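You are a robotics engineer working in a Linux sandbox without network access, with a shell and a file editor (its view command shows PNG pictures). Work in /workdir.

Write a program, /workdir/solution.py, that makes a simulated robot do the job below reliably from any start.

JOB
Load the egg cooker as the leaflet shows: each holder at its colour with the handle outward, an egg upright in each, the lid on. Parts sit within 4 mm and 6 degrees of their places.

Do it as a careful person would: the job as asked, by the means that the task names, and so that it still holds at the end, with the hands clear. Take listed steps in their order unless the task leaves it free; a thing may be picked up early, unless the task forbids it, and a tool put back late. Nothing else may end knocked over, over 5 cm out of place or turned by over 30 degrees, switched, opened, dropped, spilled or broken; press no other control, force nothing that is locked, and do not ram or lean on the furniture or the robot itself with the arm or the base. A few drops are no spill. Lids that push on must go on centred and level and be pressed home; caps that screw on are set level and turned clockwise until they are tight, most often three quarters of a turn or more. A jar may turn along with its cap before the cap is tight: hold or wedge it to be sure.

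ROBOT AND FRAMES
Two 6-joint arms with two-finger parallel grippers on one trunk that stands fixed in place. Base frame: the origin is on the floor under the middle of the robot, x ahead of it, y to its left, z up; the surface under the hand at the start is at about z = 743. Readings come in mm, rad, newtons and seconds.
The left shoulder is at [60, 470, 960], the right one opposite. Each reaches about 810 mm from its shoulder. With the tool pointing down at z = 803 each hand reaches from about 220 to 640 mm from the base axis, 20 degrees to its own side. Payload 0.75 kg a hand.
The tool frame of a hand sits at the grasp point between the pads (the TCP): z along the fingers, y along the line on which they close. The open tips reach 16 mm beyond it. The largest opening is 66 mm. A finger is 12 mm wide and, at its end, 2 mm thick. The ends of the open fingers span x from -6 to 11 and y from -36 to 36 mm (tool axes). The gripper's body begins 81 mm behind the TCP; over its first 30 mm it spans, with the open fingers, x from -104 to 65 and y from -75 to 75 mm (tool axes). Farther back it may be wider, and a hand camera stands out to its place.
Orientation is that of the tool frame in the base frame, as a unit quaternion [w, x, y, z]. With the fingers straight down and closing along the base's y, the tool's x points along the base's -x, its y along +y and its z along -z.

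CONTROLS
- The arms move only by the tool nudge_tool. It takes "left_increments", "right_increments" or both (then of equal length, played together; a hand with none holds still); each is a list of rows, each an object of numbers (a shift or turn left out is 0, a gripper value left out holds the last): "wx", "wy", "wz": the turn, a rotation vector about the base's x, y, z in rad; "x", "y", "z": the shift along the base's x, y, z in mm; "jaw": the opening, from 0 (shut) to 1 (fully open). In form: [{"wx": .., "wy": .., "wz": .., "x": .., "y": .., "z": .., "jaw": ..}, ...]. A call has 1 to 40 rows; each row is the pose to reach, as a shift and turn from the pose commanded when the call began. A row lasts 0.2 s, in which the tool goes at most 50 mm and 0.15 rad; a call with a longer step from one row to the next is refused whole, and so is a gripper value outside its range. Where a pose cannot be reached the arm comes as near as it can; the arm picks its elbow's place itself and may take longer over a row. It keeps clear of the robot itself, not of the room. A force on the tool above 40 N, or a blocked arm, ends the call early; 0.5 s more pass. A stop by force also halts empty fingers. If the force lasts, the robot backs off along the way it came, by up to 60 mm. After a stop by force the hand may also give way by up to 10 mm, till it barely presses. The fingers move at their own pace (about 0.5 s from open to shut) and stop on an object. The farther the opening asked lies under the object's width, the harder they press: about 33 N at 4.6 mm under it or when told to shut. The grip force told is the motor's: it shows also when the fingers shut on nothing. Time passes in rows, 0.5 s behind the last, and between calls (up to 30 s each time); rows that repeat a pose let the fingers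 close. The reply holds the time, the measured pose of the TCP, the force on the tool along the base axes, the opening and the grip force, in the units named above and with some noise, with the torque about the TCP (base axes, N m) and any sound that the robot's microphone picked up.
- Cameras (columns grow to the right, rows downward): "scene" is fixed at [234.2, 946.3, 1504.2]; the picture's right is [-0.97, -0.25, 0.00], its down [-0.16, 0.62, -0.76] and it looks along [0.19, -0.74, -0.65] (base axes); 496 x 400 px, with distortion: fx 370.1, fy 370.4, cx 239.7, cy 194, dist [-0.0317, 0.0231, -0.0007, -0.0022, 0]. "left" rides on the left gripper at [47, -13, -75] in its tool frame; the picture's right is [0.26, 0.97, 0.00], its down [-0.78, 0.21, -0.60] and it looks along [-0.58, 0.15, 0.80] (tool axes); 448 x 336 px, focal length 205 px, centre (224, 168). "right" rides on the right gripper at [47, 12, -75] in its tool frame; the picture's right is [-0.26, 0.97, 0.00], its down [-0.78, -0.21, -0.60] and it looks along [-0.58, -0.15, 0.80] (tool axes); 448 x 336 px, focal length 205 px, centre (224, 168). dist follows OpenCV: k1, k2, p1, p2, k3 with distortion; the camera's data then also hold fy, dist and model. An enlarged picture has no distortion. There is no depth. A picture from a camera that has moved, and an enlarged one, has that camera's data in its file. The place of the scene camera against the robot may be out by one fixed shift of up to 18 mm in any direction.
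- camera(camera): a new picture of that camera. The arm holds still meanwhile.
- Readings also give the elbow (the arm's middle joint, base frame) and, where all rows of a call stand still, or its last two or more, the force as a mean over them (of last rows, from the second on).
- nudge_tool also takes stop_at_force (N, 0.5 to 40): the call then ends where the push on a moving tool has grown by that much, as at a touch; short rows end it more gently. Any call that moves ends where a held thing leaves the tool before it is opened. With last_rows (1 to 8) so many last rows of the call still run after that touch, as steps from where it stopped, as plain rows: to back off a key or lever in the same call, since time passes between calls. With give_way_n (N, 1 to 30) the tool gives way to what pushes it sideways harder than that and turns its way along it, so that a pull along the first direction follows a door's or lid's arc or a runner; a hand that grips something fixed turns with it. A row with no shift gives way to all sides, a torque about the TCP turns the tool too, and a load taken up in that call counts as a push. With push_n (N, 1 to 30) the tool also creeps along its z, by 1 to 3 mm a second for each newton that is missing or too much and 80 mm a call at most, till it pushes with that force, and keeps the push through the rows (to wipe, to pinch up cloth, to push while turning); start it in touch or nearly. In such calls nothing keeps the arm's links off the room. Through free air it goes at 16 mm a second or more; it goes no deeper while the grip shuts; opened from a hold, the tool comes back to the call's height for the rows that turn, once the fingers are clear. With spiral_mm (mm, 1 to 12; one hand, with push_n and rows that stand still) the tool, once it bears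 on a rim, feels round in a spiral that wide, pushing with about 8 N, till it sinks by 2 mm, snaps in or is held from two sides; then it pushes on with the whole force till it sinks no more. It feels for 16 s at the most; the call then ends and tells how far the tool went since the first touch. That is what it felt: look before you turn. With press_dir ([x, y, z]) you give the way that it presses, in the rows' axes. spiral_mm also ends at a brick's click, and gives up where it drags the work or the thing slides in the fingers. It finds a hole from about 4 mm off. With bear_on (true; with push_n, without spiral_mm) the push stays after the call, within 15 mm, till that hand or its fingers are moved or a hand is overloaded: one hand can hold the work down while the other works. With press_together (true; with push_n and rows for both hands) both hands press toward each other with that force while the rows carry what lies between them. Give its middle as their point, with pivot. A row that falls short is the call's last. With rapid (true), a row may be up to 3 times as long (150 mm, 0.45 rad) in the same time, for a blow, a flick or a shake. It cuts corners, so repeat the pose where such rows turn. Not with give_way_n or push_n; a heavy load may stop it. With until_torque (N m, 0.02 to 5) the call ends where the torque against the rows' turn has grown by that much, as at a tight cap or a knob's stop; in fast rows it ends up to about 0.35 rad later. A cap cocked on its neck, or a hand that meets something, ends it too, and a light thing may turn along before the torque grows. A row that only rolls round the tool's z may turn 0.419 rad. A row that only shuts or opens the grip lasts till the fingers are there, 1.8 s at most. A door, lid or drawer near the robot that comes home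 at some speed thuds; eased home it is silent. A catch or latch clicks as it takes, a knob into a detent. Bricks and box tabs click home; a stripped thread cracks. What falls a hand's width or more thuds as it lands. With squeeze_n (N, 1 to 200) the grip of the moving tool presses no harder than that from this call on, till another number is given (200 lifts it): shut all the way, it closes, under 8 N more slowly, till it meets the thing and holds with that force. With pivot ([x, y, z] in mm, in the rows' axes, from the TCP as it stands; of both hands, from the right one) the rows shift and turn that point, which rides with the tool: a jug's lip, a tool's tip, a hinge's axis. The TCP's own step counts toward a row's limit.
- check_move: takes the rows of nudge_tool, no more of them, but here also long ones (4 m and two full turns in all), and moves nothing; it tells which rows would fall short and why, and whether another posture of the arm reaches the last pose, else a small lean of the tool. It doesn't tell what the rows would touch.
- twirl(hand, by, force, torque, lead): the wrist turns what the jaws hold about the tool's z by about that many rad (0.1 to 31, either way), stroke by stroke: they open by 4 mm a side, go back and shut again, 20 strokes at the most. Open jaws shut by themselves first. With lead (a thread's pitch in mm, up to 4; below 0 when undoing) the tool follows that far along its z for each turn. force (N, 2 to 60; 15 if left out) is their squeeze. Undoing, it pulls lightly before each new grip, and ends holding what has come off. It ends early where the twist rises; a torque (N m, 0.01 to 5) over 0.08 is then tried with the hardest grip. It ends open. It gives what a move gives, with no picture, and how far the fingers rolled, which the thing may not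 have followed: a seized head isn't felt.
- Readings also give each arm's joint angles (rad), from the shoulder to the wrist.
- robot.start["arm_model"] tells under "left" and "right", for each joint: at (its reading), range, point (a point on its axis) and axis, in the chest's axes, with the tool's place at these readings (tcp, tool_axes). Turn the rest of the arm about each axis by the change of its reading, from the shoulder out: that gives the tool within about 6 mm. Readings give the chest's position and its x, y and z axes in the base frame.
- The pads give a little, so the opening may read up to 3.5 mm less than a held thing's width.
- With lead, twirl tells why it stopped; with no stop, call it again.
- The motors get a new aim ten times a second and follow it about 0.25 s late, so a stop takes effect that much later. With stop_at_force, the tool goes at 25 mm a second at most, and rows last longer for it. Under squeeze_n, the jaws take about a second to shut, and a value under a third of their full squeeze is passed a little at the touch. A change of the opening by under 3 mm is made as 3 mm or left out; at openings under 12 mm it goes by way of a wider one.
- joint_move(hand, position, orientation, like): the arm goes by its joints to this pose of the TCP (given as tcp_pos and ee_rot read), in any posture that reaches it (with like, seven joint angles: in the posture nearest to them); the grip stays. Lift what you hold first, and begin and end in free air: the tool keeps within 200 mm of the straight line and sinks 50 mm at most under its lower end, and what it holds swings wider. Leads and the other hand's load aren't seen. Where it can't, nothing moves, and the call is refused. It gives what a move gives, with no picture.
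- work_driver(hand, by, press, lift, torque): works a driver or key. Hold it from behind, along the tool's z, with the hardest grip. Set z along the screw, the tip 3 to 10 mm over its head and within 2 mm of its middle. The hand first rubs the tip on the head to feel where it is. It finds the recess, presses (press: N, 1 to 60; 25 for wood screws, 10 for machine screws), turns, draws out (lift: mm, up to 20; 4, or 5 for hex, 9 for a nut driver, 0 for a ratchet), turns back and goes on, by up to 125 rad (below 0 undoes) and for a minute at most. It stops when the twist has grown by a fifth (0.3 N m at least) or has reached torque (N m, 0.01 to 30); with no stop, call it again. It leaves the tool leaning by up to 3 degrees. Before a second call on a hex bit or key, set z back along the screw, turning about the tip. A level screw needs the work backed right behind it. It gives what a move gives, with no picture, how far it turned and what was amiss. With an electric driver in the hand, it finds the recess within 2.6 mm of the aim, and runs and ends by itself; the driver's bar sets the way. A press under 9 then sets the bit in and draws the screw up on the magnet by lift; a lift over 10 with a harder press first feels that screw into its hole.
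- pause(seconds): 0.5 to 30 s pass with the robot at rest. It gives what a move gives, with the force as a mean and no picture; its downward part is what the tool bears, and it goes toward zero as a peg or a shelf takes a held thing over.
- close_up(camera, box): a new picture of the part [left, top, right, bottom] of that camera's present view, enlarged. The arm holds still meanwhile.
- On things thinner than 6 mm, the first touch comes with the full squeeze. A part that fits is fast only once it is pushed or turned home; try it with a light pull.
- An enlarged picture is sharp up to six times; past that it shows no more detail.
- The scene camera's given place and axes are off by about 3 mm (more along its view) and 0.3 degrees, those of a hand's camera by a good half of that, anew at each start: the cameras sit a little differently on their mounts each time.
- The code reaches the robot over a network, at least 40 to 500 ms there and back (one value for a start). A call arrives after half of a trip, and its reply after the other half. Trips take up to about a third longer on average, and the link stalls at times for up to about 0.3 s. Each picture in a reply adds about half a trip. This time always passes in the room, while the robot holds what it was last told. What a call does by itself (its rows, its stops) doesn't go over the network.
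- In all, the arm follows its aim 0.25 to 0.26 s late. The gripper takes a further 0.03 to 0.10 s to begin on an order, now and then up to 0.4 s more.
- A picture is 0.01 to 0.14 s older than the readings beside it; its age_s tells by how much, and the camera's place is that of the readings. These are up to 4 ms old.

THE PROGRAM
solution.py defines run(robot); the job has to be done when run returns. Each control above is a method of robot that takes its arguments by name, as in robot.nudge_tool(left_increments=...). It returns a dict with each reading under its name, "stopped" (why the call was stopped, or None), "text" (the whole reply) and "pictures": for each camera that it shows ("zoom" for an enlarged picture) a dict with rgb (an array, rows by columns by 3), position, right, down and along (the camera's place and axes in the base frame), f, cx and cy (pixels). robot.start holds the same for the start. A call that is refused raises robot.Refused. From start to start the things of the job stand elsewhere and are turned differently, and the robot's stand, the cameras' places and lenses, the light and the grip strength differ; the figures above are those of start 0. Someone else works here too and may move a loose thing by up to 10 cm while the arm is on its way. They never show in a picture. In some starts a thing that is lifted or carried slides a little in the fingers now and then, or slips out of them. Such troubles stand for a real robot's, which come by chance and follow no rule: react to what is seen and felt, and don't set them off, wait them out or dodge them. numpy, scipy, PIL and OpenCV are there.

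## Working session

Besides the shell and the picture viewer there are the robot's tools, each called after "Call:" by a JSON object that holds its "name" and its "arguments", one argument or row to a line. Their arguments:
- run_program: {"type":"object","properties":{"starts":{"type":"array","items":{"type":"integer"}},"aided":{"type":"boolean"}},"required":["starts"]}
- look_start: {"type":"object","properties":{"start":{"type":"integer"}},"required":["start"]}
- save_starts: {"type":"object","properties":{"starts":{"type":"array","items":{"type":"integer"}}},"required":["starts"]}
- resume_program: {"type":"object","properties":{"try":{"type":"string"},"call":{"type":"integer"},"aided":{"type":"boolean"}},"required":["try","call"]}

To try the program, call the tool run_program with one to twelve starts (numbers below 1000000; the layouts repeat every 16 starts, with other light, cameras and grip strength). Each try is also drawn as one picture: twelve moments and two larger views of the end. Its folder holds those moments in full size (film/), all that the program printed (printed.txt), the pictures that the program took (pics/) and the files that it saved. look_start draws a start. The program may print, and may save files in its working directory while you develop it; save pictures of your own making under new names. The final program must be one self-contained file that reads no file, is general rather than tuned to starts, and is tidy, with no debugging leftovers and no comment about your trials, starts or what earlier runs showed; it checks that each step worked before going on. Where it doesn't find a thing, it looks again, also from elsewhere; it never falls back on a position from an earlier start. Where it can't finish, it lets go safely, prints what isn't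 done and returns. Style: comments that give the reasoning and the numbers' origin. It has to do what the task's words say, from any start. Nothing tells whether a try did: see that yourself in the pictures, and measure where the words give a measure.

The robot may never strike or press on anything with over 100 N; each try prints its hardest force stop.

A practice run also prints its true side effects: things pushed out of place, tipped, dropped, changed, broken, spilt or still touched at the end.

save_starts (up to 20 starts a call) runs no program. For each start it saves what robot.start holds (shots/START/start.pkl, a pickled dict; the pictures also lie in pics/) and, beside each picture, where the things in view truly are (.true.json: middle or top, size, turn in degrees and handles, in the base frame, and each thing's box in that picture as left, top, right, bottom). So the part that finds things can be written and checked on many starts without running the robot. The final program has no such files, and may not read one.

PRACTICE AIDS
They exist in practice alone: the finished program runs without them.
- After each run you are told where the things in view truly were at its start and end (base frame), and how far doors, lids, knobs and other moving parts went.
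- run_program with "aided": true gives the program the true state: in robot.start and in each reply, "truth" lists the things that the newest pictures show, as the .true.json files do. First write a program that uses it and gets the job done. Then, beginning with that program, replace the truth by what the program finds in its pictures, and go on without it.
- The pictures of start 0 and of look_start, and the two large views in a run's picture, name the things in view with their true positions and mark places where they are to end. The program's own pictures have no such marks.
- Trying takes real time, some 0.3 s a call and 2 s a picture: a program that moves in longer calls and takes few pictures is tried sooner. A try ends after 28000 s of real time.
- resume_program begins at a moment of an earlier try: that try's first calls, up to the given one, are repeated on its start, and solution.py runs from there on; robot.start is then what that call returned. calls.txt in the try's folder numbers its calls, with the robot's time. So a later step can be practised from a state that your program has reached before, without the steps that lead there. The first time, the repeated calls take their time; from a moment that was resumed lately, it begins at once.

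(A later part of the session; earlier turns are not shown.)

View /workdir/v/a.png

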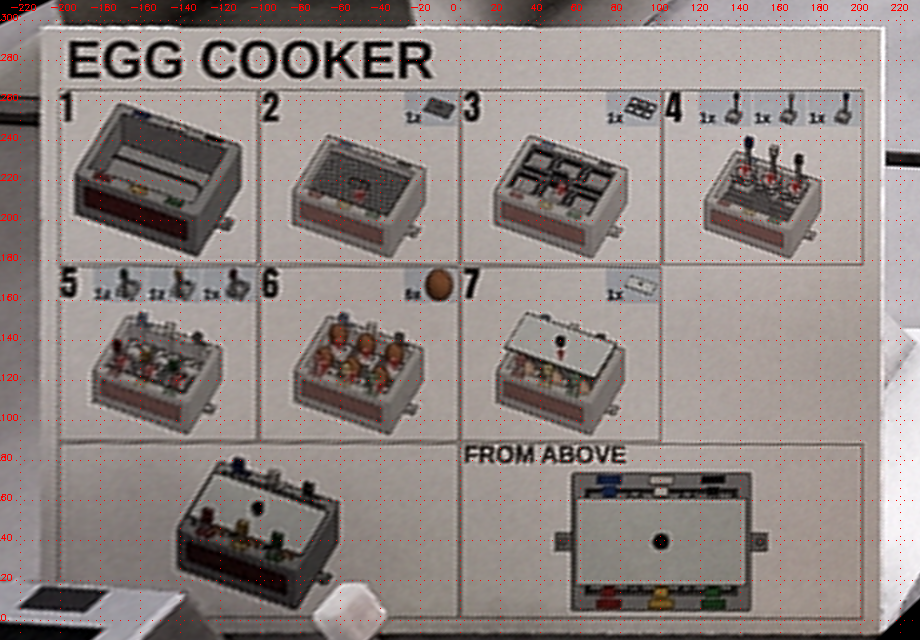

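```bash
mkdir -p /workdir/parts; cd /workdir/parts; cat > 1_geometry.py <<'E'
"""Load the egg cooker in the leaflet's order: guard, grid, six holders, six eggs, lid.

Every part is an edge model that is fitted to enlarged pictures.  All fits feed one Kalman
filter, which also learns the errors of the arms and cameras.  Most places lie beyond the reach
of a hand that points straight down, so grasps and paths are searched for against solid models.
Units: mm, rad, N.  A pose is a 4 x 4 matrix; most functions also take stacks of them.
"""
import itertools

import cv2
import numpy as np
from numpy.linalg import inv, norm
from scipy.spatial.transform import Rotation

DEG = np.pi / 180
SIDES = (-1, 1)


class Trouble(Exception):
    """A step did not go as planned; the message tells what was seen or felt."""


# ------------------------------------------------------------------------------------ geometry

def twist(step):
    """The pose for a shift and a rotation vector, given as six numbers."""
    step = np.asarray(step, float)
    rows = step.reshape(-1, 6)
    poses = np.tile(np.eye(4), (len(rows), 1, 1))
    poses[:, :3, :3] = Rotation.from_rotvec(rows[:, 3:]).as_matrix()
    poses[:, :3, 3] = rows[:, :3]
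    return poses.reshape(step.shape[:-1] + (4, 4))


def untwist(pose):
    return np.concatenate([pose[..., :3, 3],
                           Rotation.from_matrix(pose[..., :3, :3]).as_rotvec()], -1)


def shift(x=0.0, y=0.0, z=0.0):
    offset = np.stack(np.broadcast_arrays(x, y, z), -1)
    poses = np.tile(np.eye(4), offset.shape[:-1] + (1, 1))
    poses[..., :3, 3] = offset
    return poses


def about(axis, angle):
    """The pose turned by `angle` about the axis "x", "y" or "z"."""
    i, j = {"x": (1, 2), "y": (2, 0), "z": (0, 1)}[axis]
    poses = np.tile(np.eye(4), np.shape(angle) + (1, 1))
    poses[..., i, i] = poses[..., j, j] = np.cos(angle)
    poses[..., j, i] = np.sin(angle)
    poses[..., i, j] = -np.sin(angle)
    return poses


def flat(x, y, z, yaw):
    return shift(x, y, z) @ about("z", yaw)


def moved(pose, points):
    """Points of a frame, expressed in the frame that holds its pose."""
    return points @ np.swapaxes(pose[..., :3, :3], -1, -2) + pose[..., None, :3, 3]


def unit(vectors):
    return vectors / (norm(vectors, axis=-1, keepdims=True) + 1e-12)


def yaw_of(pose):
    return np.arctan2(pose[..., 1, 0], pose[..., 0, 0])


def tilt_of(pose):
    return np.arccos(np.clip(pose[..., 2, 2], -1, 1))


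def wrapped(angle, period=2 * np.pi):
    return (angle + period / 2) % period - period / 2


def lattice(*axes):
    """All combinations of the axes' values, one to a row."""
    return np.stack(np.meshgrid(*axes, indexing="ij"), -1).reshape(-1, len(axes))


E
cat > 2_shapes.py <<'E'
# -------------------------------------------------------------------------------------- shapes
# An edge sample is nine numbers: its place, its direction and the way to its brighter side
# (zero where that depends on the light).  All sizes were measured in enlarged pictures.

def line(start, end, count, bright=(0, 0, 0)):
    start, end = np.array(start, float), np.array(end, float)
    places = start + np.outer((np.arange(count) + 0.5) / count, end - start)
    return np.c_[places, np.tile(np.r_[unit(end - start), bright], (count, 1))]


def rectangle(x, y, z, half_x, half_y, spacing, inside=0):
    """A level rectangle; `inside` is 1 if it is brighter than what surrounds it, -1 if darker."""
    count_x, count_y = (max(1, round(2 * half / spacing)) for half in (half_x, half_y))
    edges = []
    for side in SIDES:
        at_x, at_y = x + side * half_x, y + side * half_y
        edges += [line((x - half_x, at_y, z), (x + half_x, at_y, z), count_x,
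                       (0, -side * inside, 0)),
                  line((at_x, y - half_y, z), (at_x, y + half_y, z), count_y,
                       (-side * inside, 0, 0))]
    return np.vstack(edges)


def circle(x, y, z, radius, count, inside=0):
    angle = (np.arange(count) + 0.5) * 2 * np.pi / count
    out = np.c_[np.cos(angle), np.sin(angle), np.zeros(count)]
    return np.c_[(x, y, z) + radius * out, np.cross((0, 0, 1), out), -inside * out]


def box(x, y, half_x, half_y, bottom, top):
    return x - half_x, y - half_y, bottom, x + half_x, y + half_y, top


def box_skin(corners, spacing):
    """Points that cover the surface of a box."""
    low, high = np.array(corners[:3], float), np.array(corners[3:], float)
    points = lattice(*(np.linspace(a, b, int(np.ceil((b - a) / spacing)) + 1)
                       for a, b in zip(low, high)))
    return points[(np.isclose(points, low) | np.isclose(points, high)).any(1)]


def turned_body(radii, heights):
    """The farthest point in given directions of a convex body that is round about z."""
    def farthest(directions):
        level = norm(directions[:, :2], axis=1)
        best = (np.outer(level, radii) + np.outer(directions[:, 2], heights)).argmax(1)
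        return np.c_[unit(directions[:, :2]) * np.take(radii, best)[:, None],
                     np.take(heights, best)]
    return farthest


def silhouette(farthest, count, eye):
    """Evenly spread edge samples on the outline of a convex body as seen from `eye`."""
    sight = unit(farthest(np.array([[1.0, 1, 1], [-1, -1, -1]])).mean(0) - eye)
    across = unit(np.cross(sight, np.eye(3)[np.abs(sight).argmin()]))
    angle = np.arange(48) * 2 * np.pi / 48
    fan = np.outer(np.cos(angle), across) + np.outer(np.sin(angle), np.cross(sight, across))
    normals = fan
    for _ in range(2):  # in perspective the grazing rays spread, and the normals lean with them
        rays = farthest(normals) - eye
        normals = unit(fan - np.outer((rays * fan).sum(1) / (rays @ sight), sight))
    corners = farthest(normals)
    chords = np.roll(corners, -1, 0) - corners
    lengths = norm(np.cross(chords, sight), axis=1) + 1e-9
    run = np.r_[0, np.cumsum(lengths)]
    wanted = (np.arange(count) + 0.5) / count * run[-1]
    index = np.searchsorted(run, wanted) - 1
    places = corners[index] + chords[index] * ((wanted - run[index]) / lengths[index])[:, None]
    along = unit(np.cross((normals + np.roll(normals, -1, 0))[index], places - eye))
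    return np.c_[places, along, np.zeros((count, 3))]


class Shape:
    """What a kind of thing looks like (edges, one curved body) and fills (boxes, balls)."""

    def __init__(self, edges=(), boxes=(), balls=(), curved=None, period=2 * np.pi, glass=False):
        self.edges = np.vstack(list(edges) + [np.zeros((0, 9))])
        self.boxes = np.array(boxes, float).reshape(-1, 6)
        self.balls = np.array(balls, float).reshape(-1, 4)
        self.curved = curved    # its farthest-point function and its number of samples
        self.period = period    # the turn about z after which it looks the same; 0 if round
        self.glass = glass
        directions = unit(box_skin((-1, -1, -1, 1, 1, 1), 0.7))
        self.skin = np.vstack([box_skin(corners, 13) for corners in self.boxes]
                              + [ball[:3] + ball[3] * directions for ball in self.balls])
        self.low, self.high = self.skin.min(0), self.skin.max(0)
        self.corners = lattice(*zip(self.low, self.high))
        self.radius = norm(self.skin[:, :2], axis=1).max()

    def seen_from(self, eye):
        """The edge samples that the shape itself does not hide."""
        edges = self.edges
        if not self.glass:
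            edges = edges[~self.hides(edges[:, :3], eye, -0.15)]
        return np.vstack([edges, silhouette(*self.curved, eye)]) if self.curved else edges

    def hides(self, points, eye, grown):
        """Whether the shape, grown by so much, lies between each point and the eye."""
        rays = (eye - points)[:, None] + 1e-9
        near = (self.boxes[:, :3] - grown - points[:, None]) / rays
        far = (self.boxes[:, 3:] + grown - points[:, None]) / rays
        enter, leave = np.minimum(near, far).max(2), np.maximum(near, far).min(2)
        to_ball = self.balls[:, :3] - points[:, None]
        share = np.clip((to_ball * rays).sum(2) / (rays * rays).sum(2), 0, 1)
        miss = norm(to_ball - share[..., None] * rays, axis=2)
        return (((enter < leave) & (leave > 0) & (enter < 1)).any(1)
                | (miss < self.balls[:, 3] + grown).any(1))

    def distance(self, points):
        """How far each point is from the solid; below zero inside it."""
        nearest = np.full(len(points), np.inf, np.float32)
        columns = np.ascontiguousarray(points.T, np.float32)
        for corners in self.boxes.astype(np.float32):
            gap = np.maximum(corners[:3, None] - columns, columns - corners[3:, None])
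            nearest = np.minimum(nearest, norm(np.maximum(gap, 0), axis=0)
                                 + np.minimum(gap.max(0), 0))
        for ball in self.balls.astype(np.float32):
            nearest = np.minimum(nearest, norm(columns - ball[:3, None], axis=0) - ball[3])
        return nearest


# Each shape has its origin in the middle of its underside.  The cooker's x runs along it and its
# y away from the side with the label.
RIM, FLOOR = 105.0, 25.0    # the cooker's rim and the floor of its 204 x 142 mm well
GUARD_PLATE = 11.5          # top of the guard's plate, on which the grid and the holders stand
GRID_WALL = 24.0
RING = 21.0                 # top of a holder's ring plate
KNOB = np.array([0, 28.8, 100.7])   # middle of a holder's 18 x 12 x 26 mm handle
EGG_IN_RING, EGG_IN_BOARD = 7.4, 6.0    # height of an egg's underside there
EGG_WAIST = 24.5            # height of an egg's widest part
LID_RIB = 5.0               # the ribs under the lid sink so far into the well
COLUMNS, ROW = (70, 0, -70), 39     # the cells, in the leaflet's order of columns
MARK_ROW = 82.5             # the colour marks on the rim


def fin_edges(bottom, top):
    """The 44 x 4 mm fin by which the guard and the grid are carried."""
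    return [rectangle(0, 0, top, 22, 2, 5)] + [line((x, y, bottom), (x, y, top), 3)
                                               for x in (-22, 22) for y in (-2, 2)]


def cooker_shape():
    edges = [rectangle(0, 0, RIM, 102, 71, 4, -1), rectangle(0, 0, RIM - 2, 119.8, 91.7, 12),
             rectangle(0, 0, 0, 120, 92, 16)]
    edges += [rectangle(x, side * MARK_ROW, RIM + 0.5, 16, 5.5, 4.5)
              for x in COLUMNS for side in SIDES]
    edges += [line((-100, -92.5, z), (100, -92.5, z), 16) for z in (30.4, 80)]   # the label
    edges += [line((x, -92.5, 30.4), (x, -92.5, 80), 6) for x in (-100, 100)]
    walls = []
    for side in SIDES:   # the upper outer edges are rounded, hence the narrower top layer
        walls += [box(0, side * 81.5, 120, 10.5, 0, RIM - 2), box(side * 111, 0, 9, 71, 0, RIM - 2),
                  box(0, side * 80, 117, 9, RIM - 3, RIM),
                  box(side * 109.5, 0, 7.5, 71, RIM - 3, RIM)]
    return Shape(edges, walls + [box(0, 0, 102, 71, 0, FLOOR), box(0, 0, 144, 12, 0, 5)])


def guard_shape():
    holes = [circle(9.79 * i, 9.55 * j, GUARD_PLATE, 2.7, 4, -1)
             for i in range(-9, 10, 3) for j in (-6, -4, -2, 2, 4, 6)]
    feet = [box(90 * i, 57 * j, 5, 5, 0, GUARD_PLATE - 2) for i in SIDES for j in SIDES]
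    return Shape([rectangle(0, 0, GUARD_PLATE, 100, 69, 4)] + holes + fin_edges(GUARD_PLATE, 34),
                 [box(0, 0, 100, 69, GUARD_PLATE - 2, GUARD_PLATE),
                  box(0, 0, 22, 2, GUARD_PLATE, 34)] + feet, period=np.pi)


def grid_shape():
    edges = fin_edges(29, 52) + [rectangle(0, 0, 29, 28, 12, 8)]
    walls = [box(0, 0, 22, 2, 29, 52), box(0, 0, 28, 12, 22, 29)]
    for y in (-ROW, ROW):
        edges += [rectangle(0, y, GRID_WALL, 99.5, 29.5, 6), rectangle(0, y, 0, 99.5, 29.5, 8, -1)]
        walls += [box(0, y + side * 28.25, 99.5, 1.25, 0, GRID_WALL) for side in SIDES]
        for x in COLUMNS:
            edges += [rectangle(x, y, GRID_WALL, 27, 27, 9), rectangle(x, y, 0, 27, 27, 9, 1)]
            walls += [box(x + side * 28.25, y, 1.25, 27, 0, GRID_WALL) for side in SIDES]
    return Shape(edges, walls, period=np.pi)


def holder_shape():
    edges = [rectangle(0, 0, RING, 25, 25, 4), rectangle(0, 0, 3, 25, 25, 7),
             circle(0, 0, RING, 19.5, 28)]
    edges += [line((side * 5.9, 23.9, 24), (side * 5.9, 23.9, 86), 8) for side in SIDES]
    solids = [box(0, 0, 25, 25, 0, 3), box(0, 0, 25, 25, RING - 2, RING),
              box(0, 23.9, 5.9, 1.1, 3, 88), box(0, KNOB[1], 9, 6, 88, 114)]
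    return Shape(edges, solids,
                 curved=(lambda way: KNOB + np.sign(way) * (6, 3, 10) + 3 * unit(way), 36))


def egg_shape():
    angle = np.linspace(0, np.pi, 120)
    radii = 21.37 * np.abs(np.sin(angle)) ** 1.07 * (1 + 0.15 * np.cos(angle))
    balls = [(0, 0, 20, 19.8), (0, 0, 25, 21.5), (0, 0, 34, 19), (0, 0, 43, 13.7)]
    return Shape(balls=balls, curved=(turned_body(radii, 28.5 * (1 - np.cos(angle))), 64),
                 period=0)


def lid_shape():
    edges = [rectangle(0, 0, 7.5, 114, 58, 6)]
    edges += [rectangle(side * 97.5, 0, LID_RIB, 3, 50, 8, 1) for side in SIDES]
    solids = [box(0, 0, 114, 58, LID_RIB, 9), box(0, 0, 9, 9, 9, 32)]
    solids += [box(side * 97.5, 0, 2.5, 50, 0, LID_RIB) for side in SIDES]
    knob = turned_body((8.5, 10.2, 10.9, 10.9, 10.2, 8.5), (20, 20.7, 22.4, 29.6, 31.3, 32))
    return Shape(edges, solids, curved=(knob, 32), period=np.pi, glass=True)


def board_shape():
    holes = [circle(x, y, 20, 18, 8) for x in (-33, 33) for y in (-66, 0, 66)]
    return Shape([rectangle(0, 0, 20, 66, 100, 6), rectangle(0, 0, 0, 66, 100, 8)] + holes,
                 [box(0, 0, 66, 100, 0, 20)], period=np.pi)


def leaflet_shape():
    """A 420 x 302 mm card that leans back by 30 degrees, with the frames round its drawings."""
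    def at(x, up):
        return x, up * np.sin(30 * DEG), up * np.cos(30 * DEG)
    edges = [line(at(-201, up), at(201, up), 20) for up in (0, 96, 184, 272, 302)]
    edges += [line(at(x, 8), at(x, 272), 16) for x in (-210, 0, 210)]
    edges += [line(at(x, 96), at(x, 272), 10) for x in (-100.5, 100.5)]
    steps = [(-210, at(0, up + 20)[1], at(0, up)[2], 210, 170, at(0, up + 20)[2])
             for up in range(0, 300, 20)]
    return Shape(edges, steps)


COOKER, GUARD, GRID, HOLDER = cooker_shape(), guard_shape(), grid_shape(), holder_shape()
EGG, LID, BOARD, LEAFLET = egg_shape(), lid_shape(), board_shape(), leaflet_shape()
NAMES = {COOKER: "cooker", LEAFLET: "leaflet", GUARD: "element guard", GRID: "holder grid",
         LID: "lid", BOARD: "egg board", HOLDER: "holder", EGG: "egg"}
# The plate that carries the robot's shoulders, in the base frame.  It overhangs the table.
PEDESTAL = Shape(boxes=[(120, -605, 775, 180, 605, 835)])

# A finger in cross-sections: tool z, its x from and to, and its inner and outer face counted from
# half the opening.  The inner faces lean, so flat things are held by the very tips.
FINGER = np.array([(16, -3, 9, 0, 2), (0, -8, 12, 1.2, 8), (-15, -14, 15, 2.3, 14),
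                   (-30, -19, 18, 3.4, 21), (-38, -22, 21, 4, 23.5), (-47, -25, 27, 4.7, 25.5),
                   (-57, -28, 28, 5.5, 26.5), (-66, -21, 21, 6, 26.5), (-73, -21, 21, 6.5, 26.5)])
TIP = np.array([3.0, 0, 16])    # midway between the finger tips, in the tool frame
# The rest of the hand: rail, its top plate, hand camera, the housing opposite, neck and wrist.
HAND = np.vstack([box_skin(box(0, 0, 19, 77, -100, -73), 9),
                  box_skin(box(0, 0, 34, 45, -104, -95), 13),
                  box_skin(box(52, 0, 13, 26, -96, -74), 9),
                  box_skin(box(-88, 0, 27, 27, -138, -93), 11),
                  box_skin(box(-14, 0, 28, 20, -135, -88), 14),
                  box_skin(box(0, 0, 30, 30, -225, -135), 16)])


def finger_sections(opening, heights):
    """Points round both fingers at the given tool heights: [finger, height, point, xyz]."""
    low, high, inner, outer = (np.interp(-heights, -FINGER[:, 0], column)
                               for column in FINGER.T[1:])
    ring = [np.c_[low + (high - low) * share, face + opening / 2, heights]
            for face in (inner, outer) for share in (0, 1 / 3, 2 / 3, 1)]
    return np.stack(ring, 1) * np.array([[1, -1, 1], [1, 1, 1]])[:, None, None]


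def finger_skin(opening):
    return finger_sections(opening, np.linspace(16, -73, 19)).reshape(-1, 3)


E
cat > 3_vision.py <<'E'
# -------------------------------------------------------------------------------------- vision

def camera_pose(picture):
    pose = shift(*picture["position"])
    axes = np.c_[picture["right"], picture["down"], picture["along"]]
    pose[:3, :3] = Rotation.from_matrix(axes).as_matrix()
    return pose


def sample(image, pixels, method=cv2.INTER_LINEAR, border=cv2.BORDER_CONSTANT):
    """The image's values at a table of pixel positions."""
    return cv2.remap(image, np.asarray(pixels, np.float32), None, method, borderMode=border)


class View:
    """An undistorted picture.  Poses given to it are those of a shape in the camera's frame.

    `blockers` are pairs of a shape and its pose that may hide the shape looked for.
    """

    def __init__(self, rgb, focal, centre, camera):
        self.image = cv2.GaussianBlur(np.asarray(rgb, np.float32), (0, 0), 0.7)
        self.focal, self.camera = focal, camera
        self.centre = np.float32(centre) - 0.5   # OpenCV counts from a pixel's middle
        self.free = np.zeros(rgb.shape[:2], np.uint8)
        self.free[3:-3, 3:-3] = 1
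        self.fields = {}

    def pixels(self, points):
        return points[..., :2] * (self.focal / np.maximum(points[..., 2:], 1)) + self.centre

    def cover(self, points, margin):
        """Leave out of all fits what the convex hull of these points covers."""
        hull = cv2.convexHull(np.clip(self.pixels(points), -2e4, 2e4).astype(np.int32))
        cv2.fillConvexPoly(self.free, hull, 0)
        cv2.polylines(self.free, [hull], True, 0, 2 * int(margin) + 1)

    def visible(self, shape, pose, blockers, in_picture=True):
        edges = shape.seen_from(inv(pose)[:3, 3])
        if in_picture:
            places = self.pixels(moved(pose, edges[:, :3]))
            edges = edges[sample(self.free, places[None], cv2.INTER_NEAREST)[0] > 0]
        return edges[~self.blocked(moved(pose, edges[:, :3]), blockers)]

    @staticmethod
    def blocked(points, blockers):
        hidden = np.zeros(len(points), bool)
        for shape, pose in blockers:
            middle = moved(pose, shape.corners).mean(0)
            if (norm(np.cross(unit(points), middle), axis=1) < norm(shape.high - shape.low) / 2).any():
                back = inv(pose)
                hidden |= shape.hides(moved(back, points), back[:3, 3], 0.5)
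        return hidden

    def normals(self, pose, edges):
        """Each sample's pixel, its normal in the picture and the sign of its brighter side."""
        places = self.pixels(moved(pose, edges[:, :3]))
        along, bright = (self.pixels(moved(pose, edges[:, :3] + 0.1 * edges[:, k:k + 3])) - places
                         for k in (3, 6))
        normals = unit(along)[:, ::-1] * (-1, 1)
        return places, normals, np.sign((bright * normals).sum(1))

    def field(self, blur):
        """Edge directions as (cos, sin) of the doubled angle, spread over `blur` pixels.

        Returns the field and the factor by which it is smaller than the picture.
        """
        level = max(0, round(2 * np.log2(blur)))
        if not self.fields:
            smooth = cv2.GaussianBlur(self.image, (0, 0), 0.8)
            dx, dy = cv2.Sobel(smooth, -1, 1, 0, scale=1 / 8), cv2.Sobel(smooth, -1, 0, 1, scale=1 / 8)
            doubled = np.dstack([(dx * dx - dy * dy).sum(2), 2 * (dx * dy).sum(2)])
            # Edges count alike whatever their contrast, once it is well over the grain.
            self.fields["sharp"] = doubled * (self.free / (norm(doubled, axis=2) + 12))[..., None]
        if level not in self.fields:
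            blur = 2 ** (level / 2)
            scale = min(1, 1.5 / blur)
            small = cv2.resize(self.fields["sharp"], None, fx=scale, fy=scale,
                               interpolation=cv2.INTER_AREA)
            self.fields[level] = cv2.GaussianBlur(small, (0, 0), blur * scale) * (1 + blur / 2), scale
        return self.fields[level]

    def agreement(self, pose, edges, points, blur):
        """How well the picture's edges agree with each set of `points`: `edges` moved a little."""
        field, scale = self.field(blur)
        normal_x, normal_y = self.normals(pose, edges)[1].T
        wanted = np.c_[normal_x ** 2 - normal_y ** 2, 2 * normal_x * normal_y].astype(np.float32)
        found = sample(field, (self.pixels(points) + 0.5) * scale - 0.5)
        return found.reshape(len(points), -1) @ wanted.ravel() / len(edges)

    def seek(self, shape, pose, spread, blockers):
        """The best of many poses drawn round `pose` with the covariance `spread`."""
        edges = self.visible(shape, pose, blockers, in_picture=False)
        if len(edges) < 10:
            return pose
        edges = edges[::1 + len(edges) // 150]
        steps = np.random.default_rng(0).normal(size=(3000, 6)) @ np.linalg.cholesky(spread).T
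        steps[0] = 0
        for scale in (1.3, 0.5, 0.2, 0.08):
            points = moved(pose @ twist(scale * steps), edges[:, :3])
            scatter = np.median(norm(self.pixels(points[:100]) - self.pixels(points[0]), axis=2))
            if scatter < 2:
                break
            doubt = 0.004 * scale ** 2 * (steps @ inv(spread) * steps).sum(1)
            score = self.agreement(pose, edges, points, max(1, scatter / 6)) - doubt
            pose = pose @ twist(scale * steps[score.argmax()])
        return pose

    def nearest_edges(self, pose, edges, reach):
        """Search along each sample's normal: the edge's pixel, the normal, and if there is one."""
        places, normals, signs = self.normals(pose, edges)
        offsets = np.arange(-reach - 1, reach + 1.01, 0.5)
        track = places[:, None] + offsets[:, None] * normals[:, None]
        sideways = (normals[:, ::-1] * (-1, 1))[:, None]
        left, middle, right = (sample(self.image, track + k * sideways, cv2.INTER_CUBIC,
                                      cv2.BORDER_REPLICATE) for k in (-1.5, 0, 1.5))
        profile = (left + middle + right) / 3
        slope = profile[:, 2:] - profile[:, :-2]
        strength = np.where(signs[:, None] == 0, np.sqrt((slope ** 2).mean(2)),
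                            slope.mean(2) * signs[:, None])
        before, here, after = strength[:, :-2], strength[:, 1:-1], strength[:, 2:]
        askew = np.sqrt(((right - left)[:, 2:-2] ** 2).mean(2)) / 3
        # A peak of over 2 grey levels a pixel that runs within about 30 degrees of the model's edge.
        peak = (here > before) & (here >= after) & (here > 2) & (askew < 0.6 * here)
        merit = peak * np.abs(here) ** 0.5 * np.exp(-(offsets[2:-2] / reach) ** 2)
        best = np.arange(len(edges)), merit.argmax(1)
        bend = np.minimum(before[best] - 2 * here[best] + after[best], -1e-6)
        offset = offsets[2:-2][best[1]] + np.clip(0.25 * (before[best] - after[best]) / bend, -1, 1)
        return places + offset[:, None] * normals, normals, peak[best]

    def fit(self, shape, start, expected, spread, blockers):
        """Move the shape from `start` onto the picture's edges, given where it is expected.

        Returns the pose, the information matrix that the edges add, the share of the visible
        samples that lie on an edge, and their number.
        """
        pose, prior = start, inv(spread)
        per_mm = self.focal / max(moved(start, shape.corners)[:, 2].mean(), 60)
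        tolerance = max(1.1, 0.6 * per_mm)   # the models are good to about 0.6 mm
        for reach in np.ceil(np.array([6, 3.5, 2, 2]) * tolerance):
            edges = self.visible(shape, pose, blockers)
            if len(edges) < 10:
                return pose, np.zeros((6, 6)), 0.0, 0
            targets, normals, found = self.nearest_edges(pose, edges, reach)
            for width in reach * np.array([0.5, 0.4, 0.3, 0.25]):
                points = moved(pose, edges[:, :3])
                misses = ((targets - self.pixels(points)) * normals).sum(1)
                depth = points[:, 2:]
                pull = np.c_[normals, -(normals * points[:, :2] / depth).sum(1)] * self.focal / depth
                pull = pull @ pose[:3, :3]
                slopes = np.c_[pull, np.cross(edges[:, :3], pull)]
                # Robust weights; neighbouring samples err alike, so each counts for a third.
                weights = found / (1 + (misses / width) ** 2) ** 2 / (3 * (tolerance / 2) ** 2)
                information = slopes.T @ (slopes * weights[:, None])
                gradient = slopes.T @ (weights * misses) - prior @ untwist(inv(expected) @ pose)
                pose = pose @ twist(np.linalg.solve(information + prior, gradient))
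        hits = int((found & (np.abs(misses) < tolerance)).sum())
        return pose, information, hits / len(edges), hits

    def colour(self, points, blockers=()):
        """The median colour at those of the points that can be seen, or None."""
        places = self.pixels(points)[None]
        seen = (sample(self.free, places, cv2.INTER_NEAREST)[0] > 0) & ~self.blocked(points, blockers)
        return np.median(sample(self.image, places)[0, seen], 0) if seen.mean() > 0.3 else None


def colour_name(colour, metal):
    """Name a handle's or a mark's colour; bare metal beside it tells the light's cast and strength."""
    if colour is None or metal is None:
        return None
    relative = (colour + 1) / (metal + 1)
    hue, saturation, value = cv2.cvtColor(np.float32([[relative]]), cv2.COLOR_RGB2HSV)[0, 0]
    if saturation < 0.3 or value * saturation < 0.13:
        return "white" if value > 0.65 else "black"
    hues = {"red": 0, "yellow": 52, "green": 125, "blue": 215}
    return min(hues, key=lambda name: abs(wrapped(hue - hues[name], 360)))


E
cat > 4_belief.py <<'E'
# ------------------------------------------------------------------------------ what is where

class Belief:
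    """A Kalman filter over the errors of all frames, six numbers to a frame."""

    def __init__(self):
        self.errors = np.zeros(0)
        self.covariance = np.zeros((0, 0))

    def new_slot(self):
        self.errors = np.pad(self.errors, (0, 6))
        self.covariance = np.pad(self.covariance, (0, 6))
        return np.arange(len(self.errors) - 6, len(self.errors))

    def predict(self, camera, frame):
        """The frame's pose as the camera should see it, and its derivatives by the errors."""
        expected = inv(camera.pose) @ frame.pose
        slopes = np.zeros((6, len(self.errors)))
        for index in np.union1d(camera.slots(), frame.slots()):
            self.errors[index] += 1e-5
            slopes[:, index] = untwist(inv(camera.pose @ expected) @ frame.pose) / 1e-5
            self.errors[index] -= 1e-5
        return expected, slopes

    def correct(self, slopes, spread, step, information):
        """Take in a fit that moved a predicted pose with covariance `spread` by `step`."""
        gain = self.covariance @ slopes.T @ inv(spread)
        self.errors += gain @ step
        self.covariance -= gain @ (spread - inv(inv(spread) + information)) @ gain.T
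        self.covariance = (self.covariance + self.covariance.T) / 2


def doubt(level, height, tilt, yaw):
    """Standard deviations of a pose's six numbers, from mm and degrees."""
    return np.array([level, level, height, tilt * DEG, tilt * DEG, yaw * DEG])


class Frame:
    """A pose relative to a parent frame (None for the base), with an error that is estimated."""

    def __init__(self, belief, parent, base, deviation):
        self.belief, self.slot = belief, belief.new_slot()
        self.parent, self.base = parent, base
        self.fade(0, deviation)

    @property
    def local(self):
        return self.base @ twist(self.belief.errors[self.slot])

    @property
    def pose(self):
        return self.parent.pose @ self.local if self.parent else self.local

    def slots(self):
        return np.r_[self.parent.slots(), self.slot] if self.parent else self.slot

    def attach(self, parent, pose, deviation):
        """From now on the frame rides on `parent`, starting from `pose` in the base frame."""
        self.parent, self.base = parent, inv(parent.pose) @ pose
        self.fade(0, deviation)

    def loosen(self, deviation):
        self.belief.covariance[self.slot, self.slot] += np.square(deviation)

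    def fade(self, kept, deviation):
        """Forget the error's estimate but for the share `kept`."""
        self.belief.errors[self.slot] *= kept
        self.belief.covariance[self.slot] *= kept
        self.belief.covariance[:, self.slot] *= kept
        self.loosen(np.sqrt(1 - kept ** 2) * deviation)


class Thing(Frame):
    def __init__(self, shape, parent, pose, deviation, colour=None):
        super().__init__(parent.belief, parent, inv(parent.pose) @ pose, deviation)
        self.shape, self.colour = shape, colour

    def __str__(self):
        return f"{self.colour} holder" if self.colour else NAMES[self.shape]


WORK_AREA = (190, -720, 950, 860)   # x and y from and to: what the arms reach, and a little more
FIT_NOISE = doubt(0.2, 0.3, 0.15, 0.1)  # what the models' own errors leave open in one picture
GOOD_FIT = 0.55     # share of samples on an edge; clutter gives up to 0.45, a true fit 0.6 or more


class World:
    """The things found so far, and the means to find and follow them in pictures."""

    def __init__(self):
        self.belief = Belief()
        self.table = Frame(self.belief, None, shift(z=743), doubt(0, 10, 0, 0))
        self.things = []

    def all(self, shape):
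        return [thing for thing in self.things if thing.shape is shape]

    @property
    def height(self):
        return self.table.pose[2, 3]

    def blockers(self, view, but=None):
        back = inv(view.camera.pose)
        return [(thing.shape, back @ thing.pose) for thing in self.things if thing is not but]

    def share_in_view(self, view, thing):
        pose = inv(view.camera.pose) @ thing.pose
        return (len(view.visible(thing.shape, pose, self.blockers(view, thing)))
                / len(thing.shape.seen_from(inv(pose)[:3, 3])))

    def observe(self, view, thing, seek=True):
        """Correct all estimates by a picture of the thing; False if it is not where expected."""
        expected, slopes = self.belief.predict(view.camera, thing)
        spread = slopes @ self.belief.covariance @ slopes.T + np.diag(FIT_NOISE ** 2)
        # Distance comes from apparent size, which blur and bevels falsify by about 0.15 mm a side.
        sight = inv(expected)[:3, 3] * 0.15 / thing.shape.radius
        spread[:3, :3] += np.outer(sight, sight)
        blockers = self.blockers(view, thing)
        starts = [expected] + ([view.seek(thing.shape, expected, spread, blockers)] if seek else [])
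        if np.allclose(starts[0], starts[-1]):
            starts = starts[:1]
        pose, information, quality, hits = max(
            (view.fit(thing.shape, start, expected, spread, blockers) for start in starts),
            key=lambda fit: fit[3])
        step = untwist(inv(expected) @ pose)
        surprise = step @ inv(spread) @ step
        debug_fit(view, thing, pose, blockers, quality, hits, step, surprise)  # DEBUG
        if quality < GOOD_FIT or hits < 20 or surprise > 40:   # 6 is usual for six numbers
            return False
        self.belief.correct(slopes, spread, step, information)
        return True

    def candidates(self, view, shape, area):
        """Upright poses on the table at which the picture resembles the shape, best first."""
        back, blockers = inv(view.camera.pose), self.blockers(view)
        step = 4 if shape.radius < 60 else 6 if shape.radius < 200 else 9
        yaws = np.arange(0, shape.period or 1e-3, 1.5 * step / shape.radius)
        side = 24 * step    # within a patch this wide the shape shows the same edges
        offsets = lattice(np.arange(0, side, step) - side / 2, np.arange(0, side, step) - side / 2, [0])
        found = []
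        for x, y in lattice(np.arange(area[0], area[2], side), np.arange(area[1], area[3], side)):
            middle = np.array([x + side / 2, y + side / 2, self.height])
            places = middle + offsets
            above = places + (0, 0, min(shape.high[2], 30))
            usable = sample(view.free, view.pixels(moved(back, above))[None], cv2.INTER_NEAREST)[0] > 0
            for thing in self.things:
                if thing.shape is not BOARD or shape is not EGG:
                    local = moved(inv(thing.pose), places + (0, 0, 10))
                    usable &= ((local < thing.shape.low) | (local > thing.shape.high)).any(1) \
                        | (shape is BOARD and thing.shape is EGG)
            if not usable.any():
                continue
            places, slides = places[usable], np.float32(offsets[usable] @ back[:3, :3].T)
            for yaw in yaws:
                pose = back @ flat(*middle, yaw)
                edges = shape.seen_from(inv(pose)[:3, 3])
                edges = edges[np.linspace(0, len(edges) - 1, 64).astype(int)]
                points = np.float32(moved(pose, edges[:, :3])) + slides[:, None]
                blur = 0.55 * step * view.focal / max(pose[2, 3], 100)
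                scores = view.agreement(pose, edges, points, blur)
                best = np.argsort(-scores)[:2 if shape.period else 60]
                found += [(scores[k], *places[k], yaw) for k in best]
        chosen = []
        for score, x, y, z, yaw in sorted(found, reverse=True)[:3000]:
            if all(np.hypot(x - a, y - b) > 2.5 * step
                   or abs(wrapped(yaw - c, shape.period or 1)) * shape.radius > 5 * step
                   for a, b, c in chosen):
                chosen.append((x, y, yaw))
                yield flat(x, y, z, yaw), blockers

    def discover(self, view, shape, wanted, area=WORK_AREA):
        """Add up to `wanted` things of this shape that stand on the table and are not yet known."""
        back = inv(view.camera.pose)
        spread = np.diag(doubt(8, 4, 0.3, 8) ** 2)
        fits = []
        for pose, blockers in itertools.islice(self.candidates(view, shape, area), 8 + 8 * wanted):
            start = view.seek(shape, back @ pose, spread / 6, blockers)
            fits.append(view.fit(shape, start, back @ pose, spread, blockers))
        added = []
        for pose, _, _, _ in sorted(fits, key=lambda fit: -fit[2] * fit[3]):
            if len(added) == wanted:
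                break
            # Those taken meanwhile may hide parts of this one, so it is judged anew.
            pose, _, quality, hits = view.fit(shape, pose, pose, spread / 9, self.blockers(view))
            needed = 0.3 * len(shape.seen_from(inv(pose)[:3, 3]))
            debug_cand(view, shape, pose, quality, hits, needed)  # DEBUG
            if quality >= GOOD_FIT and hits >= needed:
                added += self.admit(view, shape, pose)
        return added

    def admit(self, view, shape, pose):
        """Make a thing of a fit if its colour is right and its place is free; [] or [thing]."""
        blockers, colour, height = self.blockers(view), None, self.height
        found = view.camera.pose @ pose
        if shape is HOLDER:
            colour = colour_name(
                view.colour(moved(pose, KNOB + lattice((-3, 3), (-2, 2), (-6, 0, 6))), blockers),
                view.colour(moved(pose, circle(0, 0, RING, 23, 12)[:, :3]), blockers))
            if colour is None or colour in [thing.colour for thing in self.things]:
                return []
        if shape is EGG:
            shell = view.colour(moved(pose, lattice((-8, 0, 8), (-8, 0, 8), (26, 38))), blockers)
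            if shell is None or shell[0] < 80 or shell[0] < 1.15 * shell[2]:   # brown and lit
                return []
            if any((np.abs((inv(board.pose) @ found)[:2, 3]) < BOARD.high[:2]).all()
                   for board in self.all(BOARD)):
                height += EGG_IN_BOARD
        eye = view.camera.pose[:3, 3]   # slide it along the line of sight onto what it stands on
        place = eye + (found[:3, 3] - eye) * (height - eye[2]) / (found[2, 3] - eye[2])
        standing = flat(*place, yaw_of(found))
        others = [thing for thing in self.things if {thing.shape, shape} != {EGG, BOARD}]
        if clearance(moved(standing, shape.skin)[None], others)[0] < -4 or any(
                norm(thing.pose[:3, 3] - place) < 30 for thing in others):
            return []
        thing = Thing(shape, self.table, standing, doubt(30, 0.3, 0.1, 10), colour)
        if not self.observe(view, thing, seek=False):
            return []
        self.things.append(thing)
        return [thing]


def clearance(points, things, limit=25.0):
    """For each set of points, its least distance from the things' solids, up to `limit`."""
    flat_points = points.reshape(-1, 3)
    x, y, z = np.ascontiguousarray(flat_points.T, np.float32)
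    nearest = np.full(len(flat_points), limit, np.float32)
    for shape, pose in [(thing.shape, thing.pose) for thing in things] + [(PEDESTAL, np.eye(4))]:
        corners = moved(pose, shape.corners)
        low, high = corners.min(0) - limit, corners.max(0) + limit
        near = np.flatnonzero((z < high[2]) & (x > low[0]) & (x < high[0])
                              & (y > low[1]) & (y < high[1]))
        if len(near):
            nearest[near] = np.minimum(nearest[near],
                                       shape.distance(moved(inv(pose), flat_points[near])))
    return nearest.reshape(points.shape[:-1]).min(-1)


E
```

```text
(no output)
```

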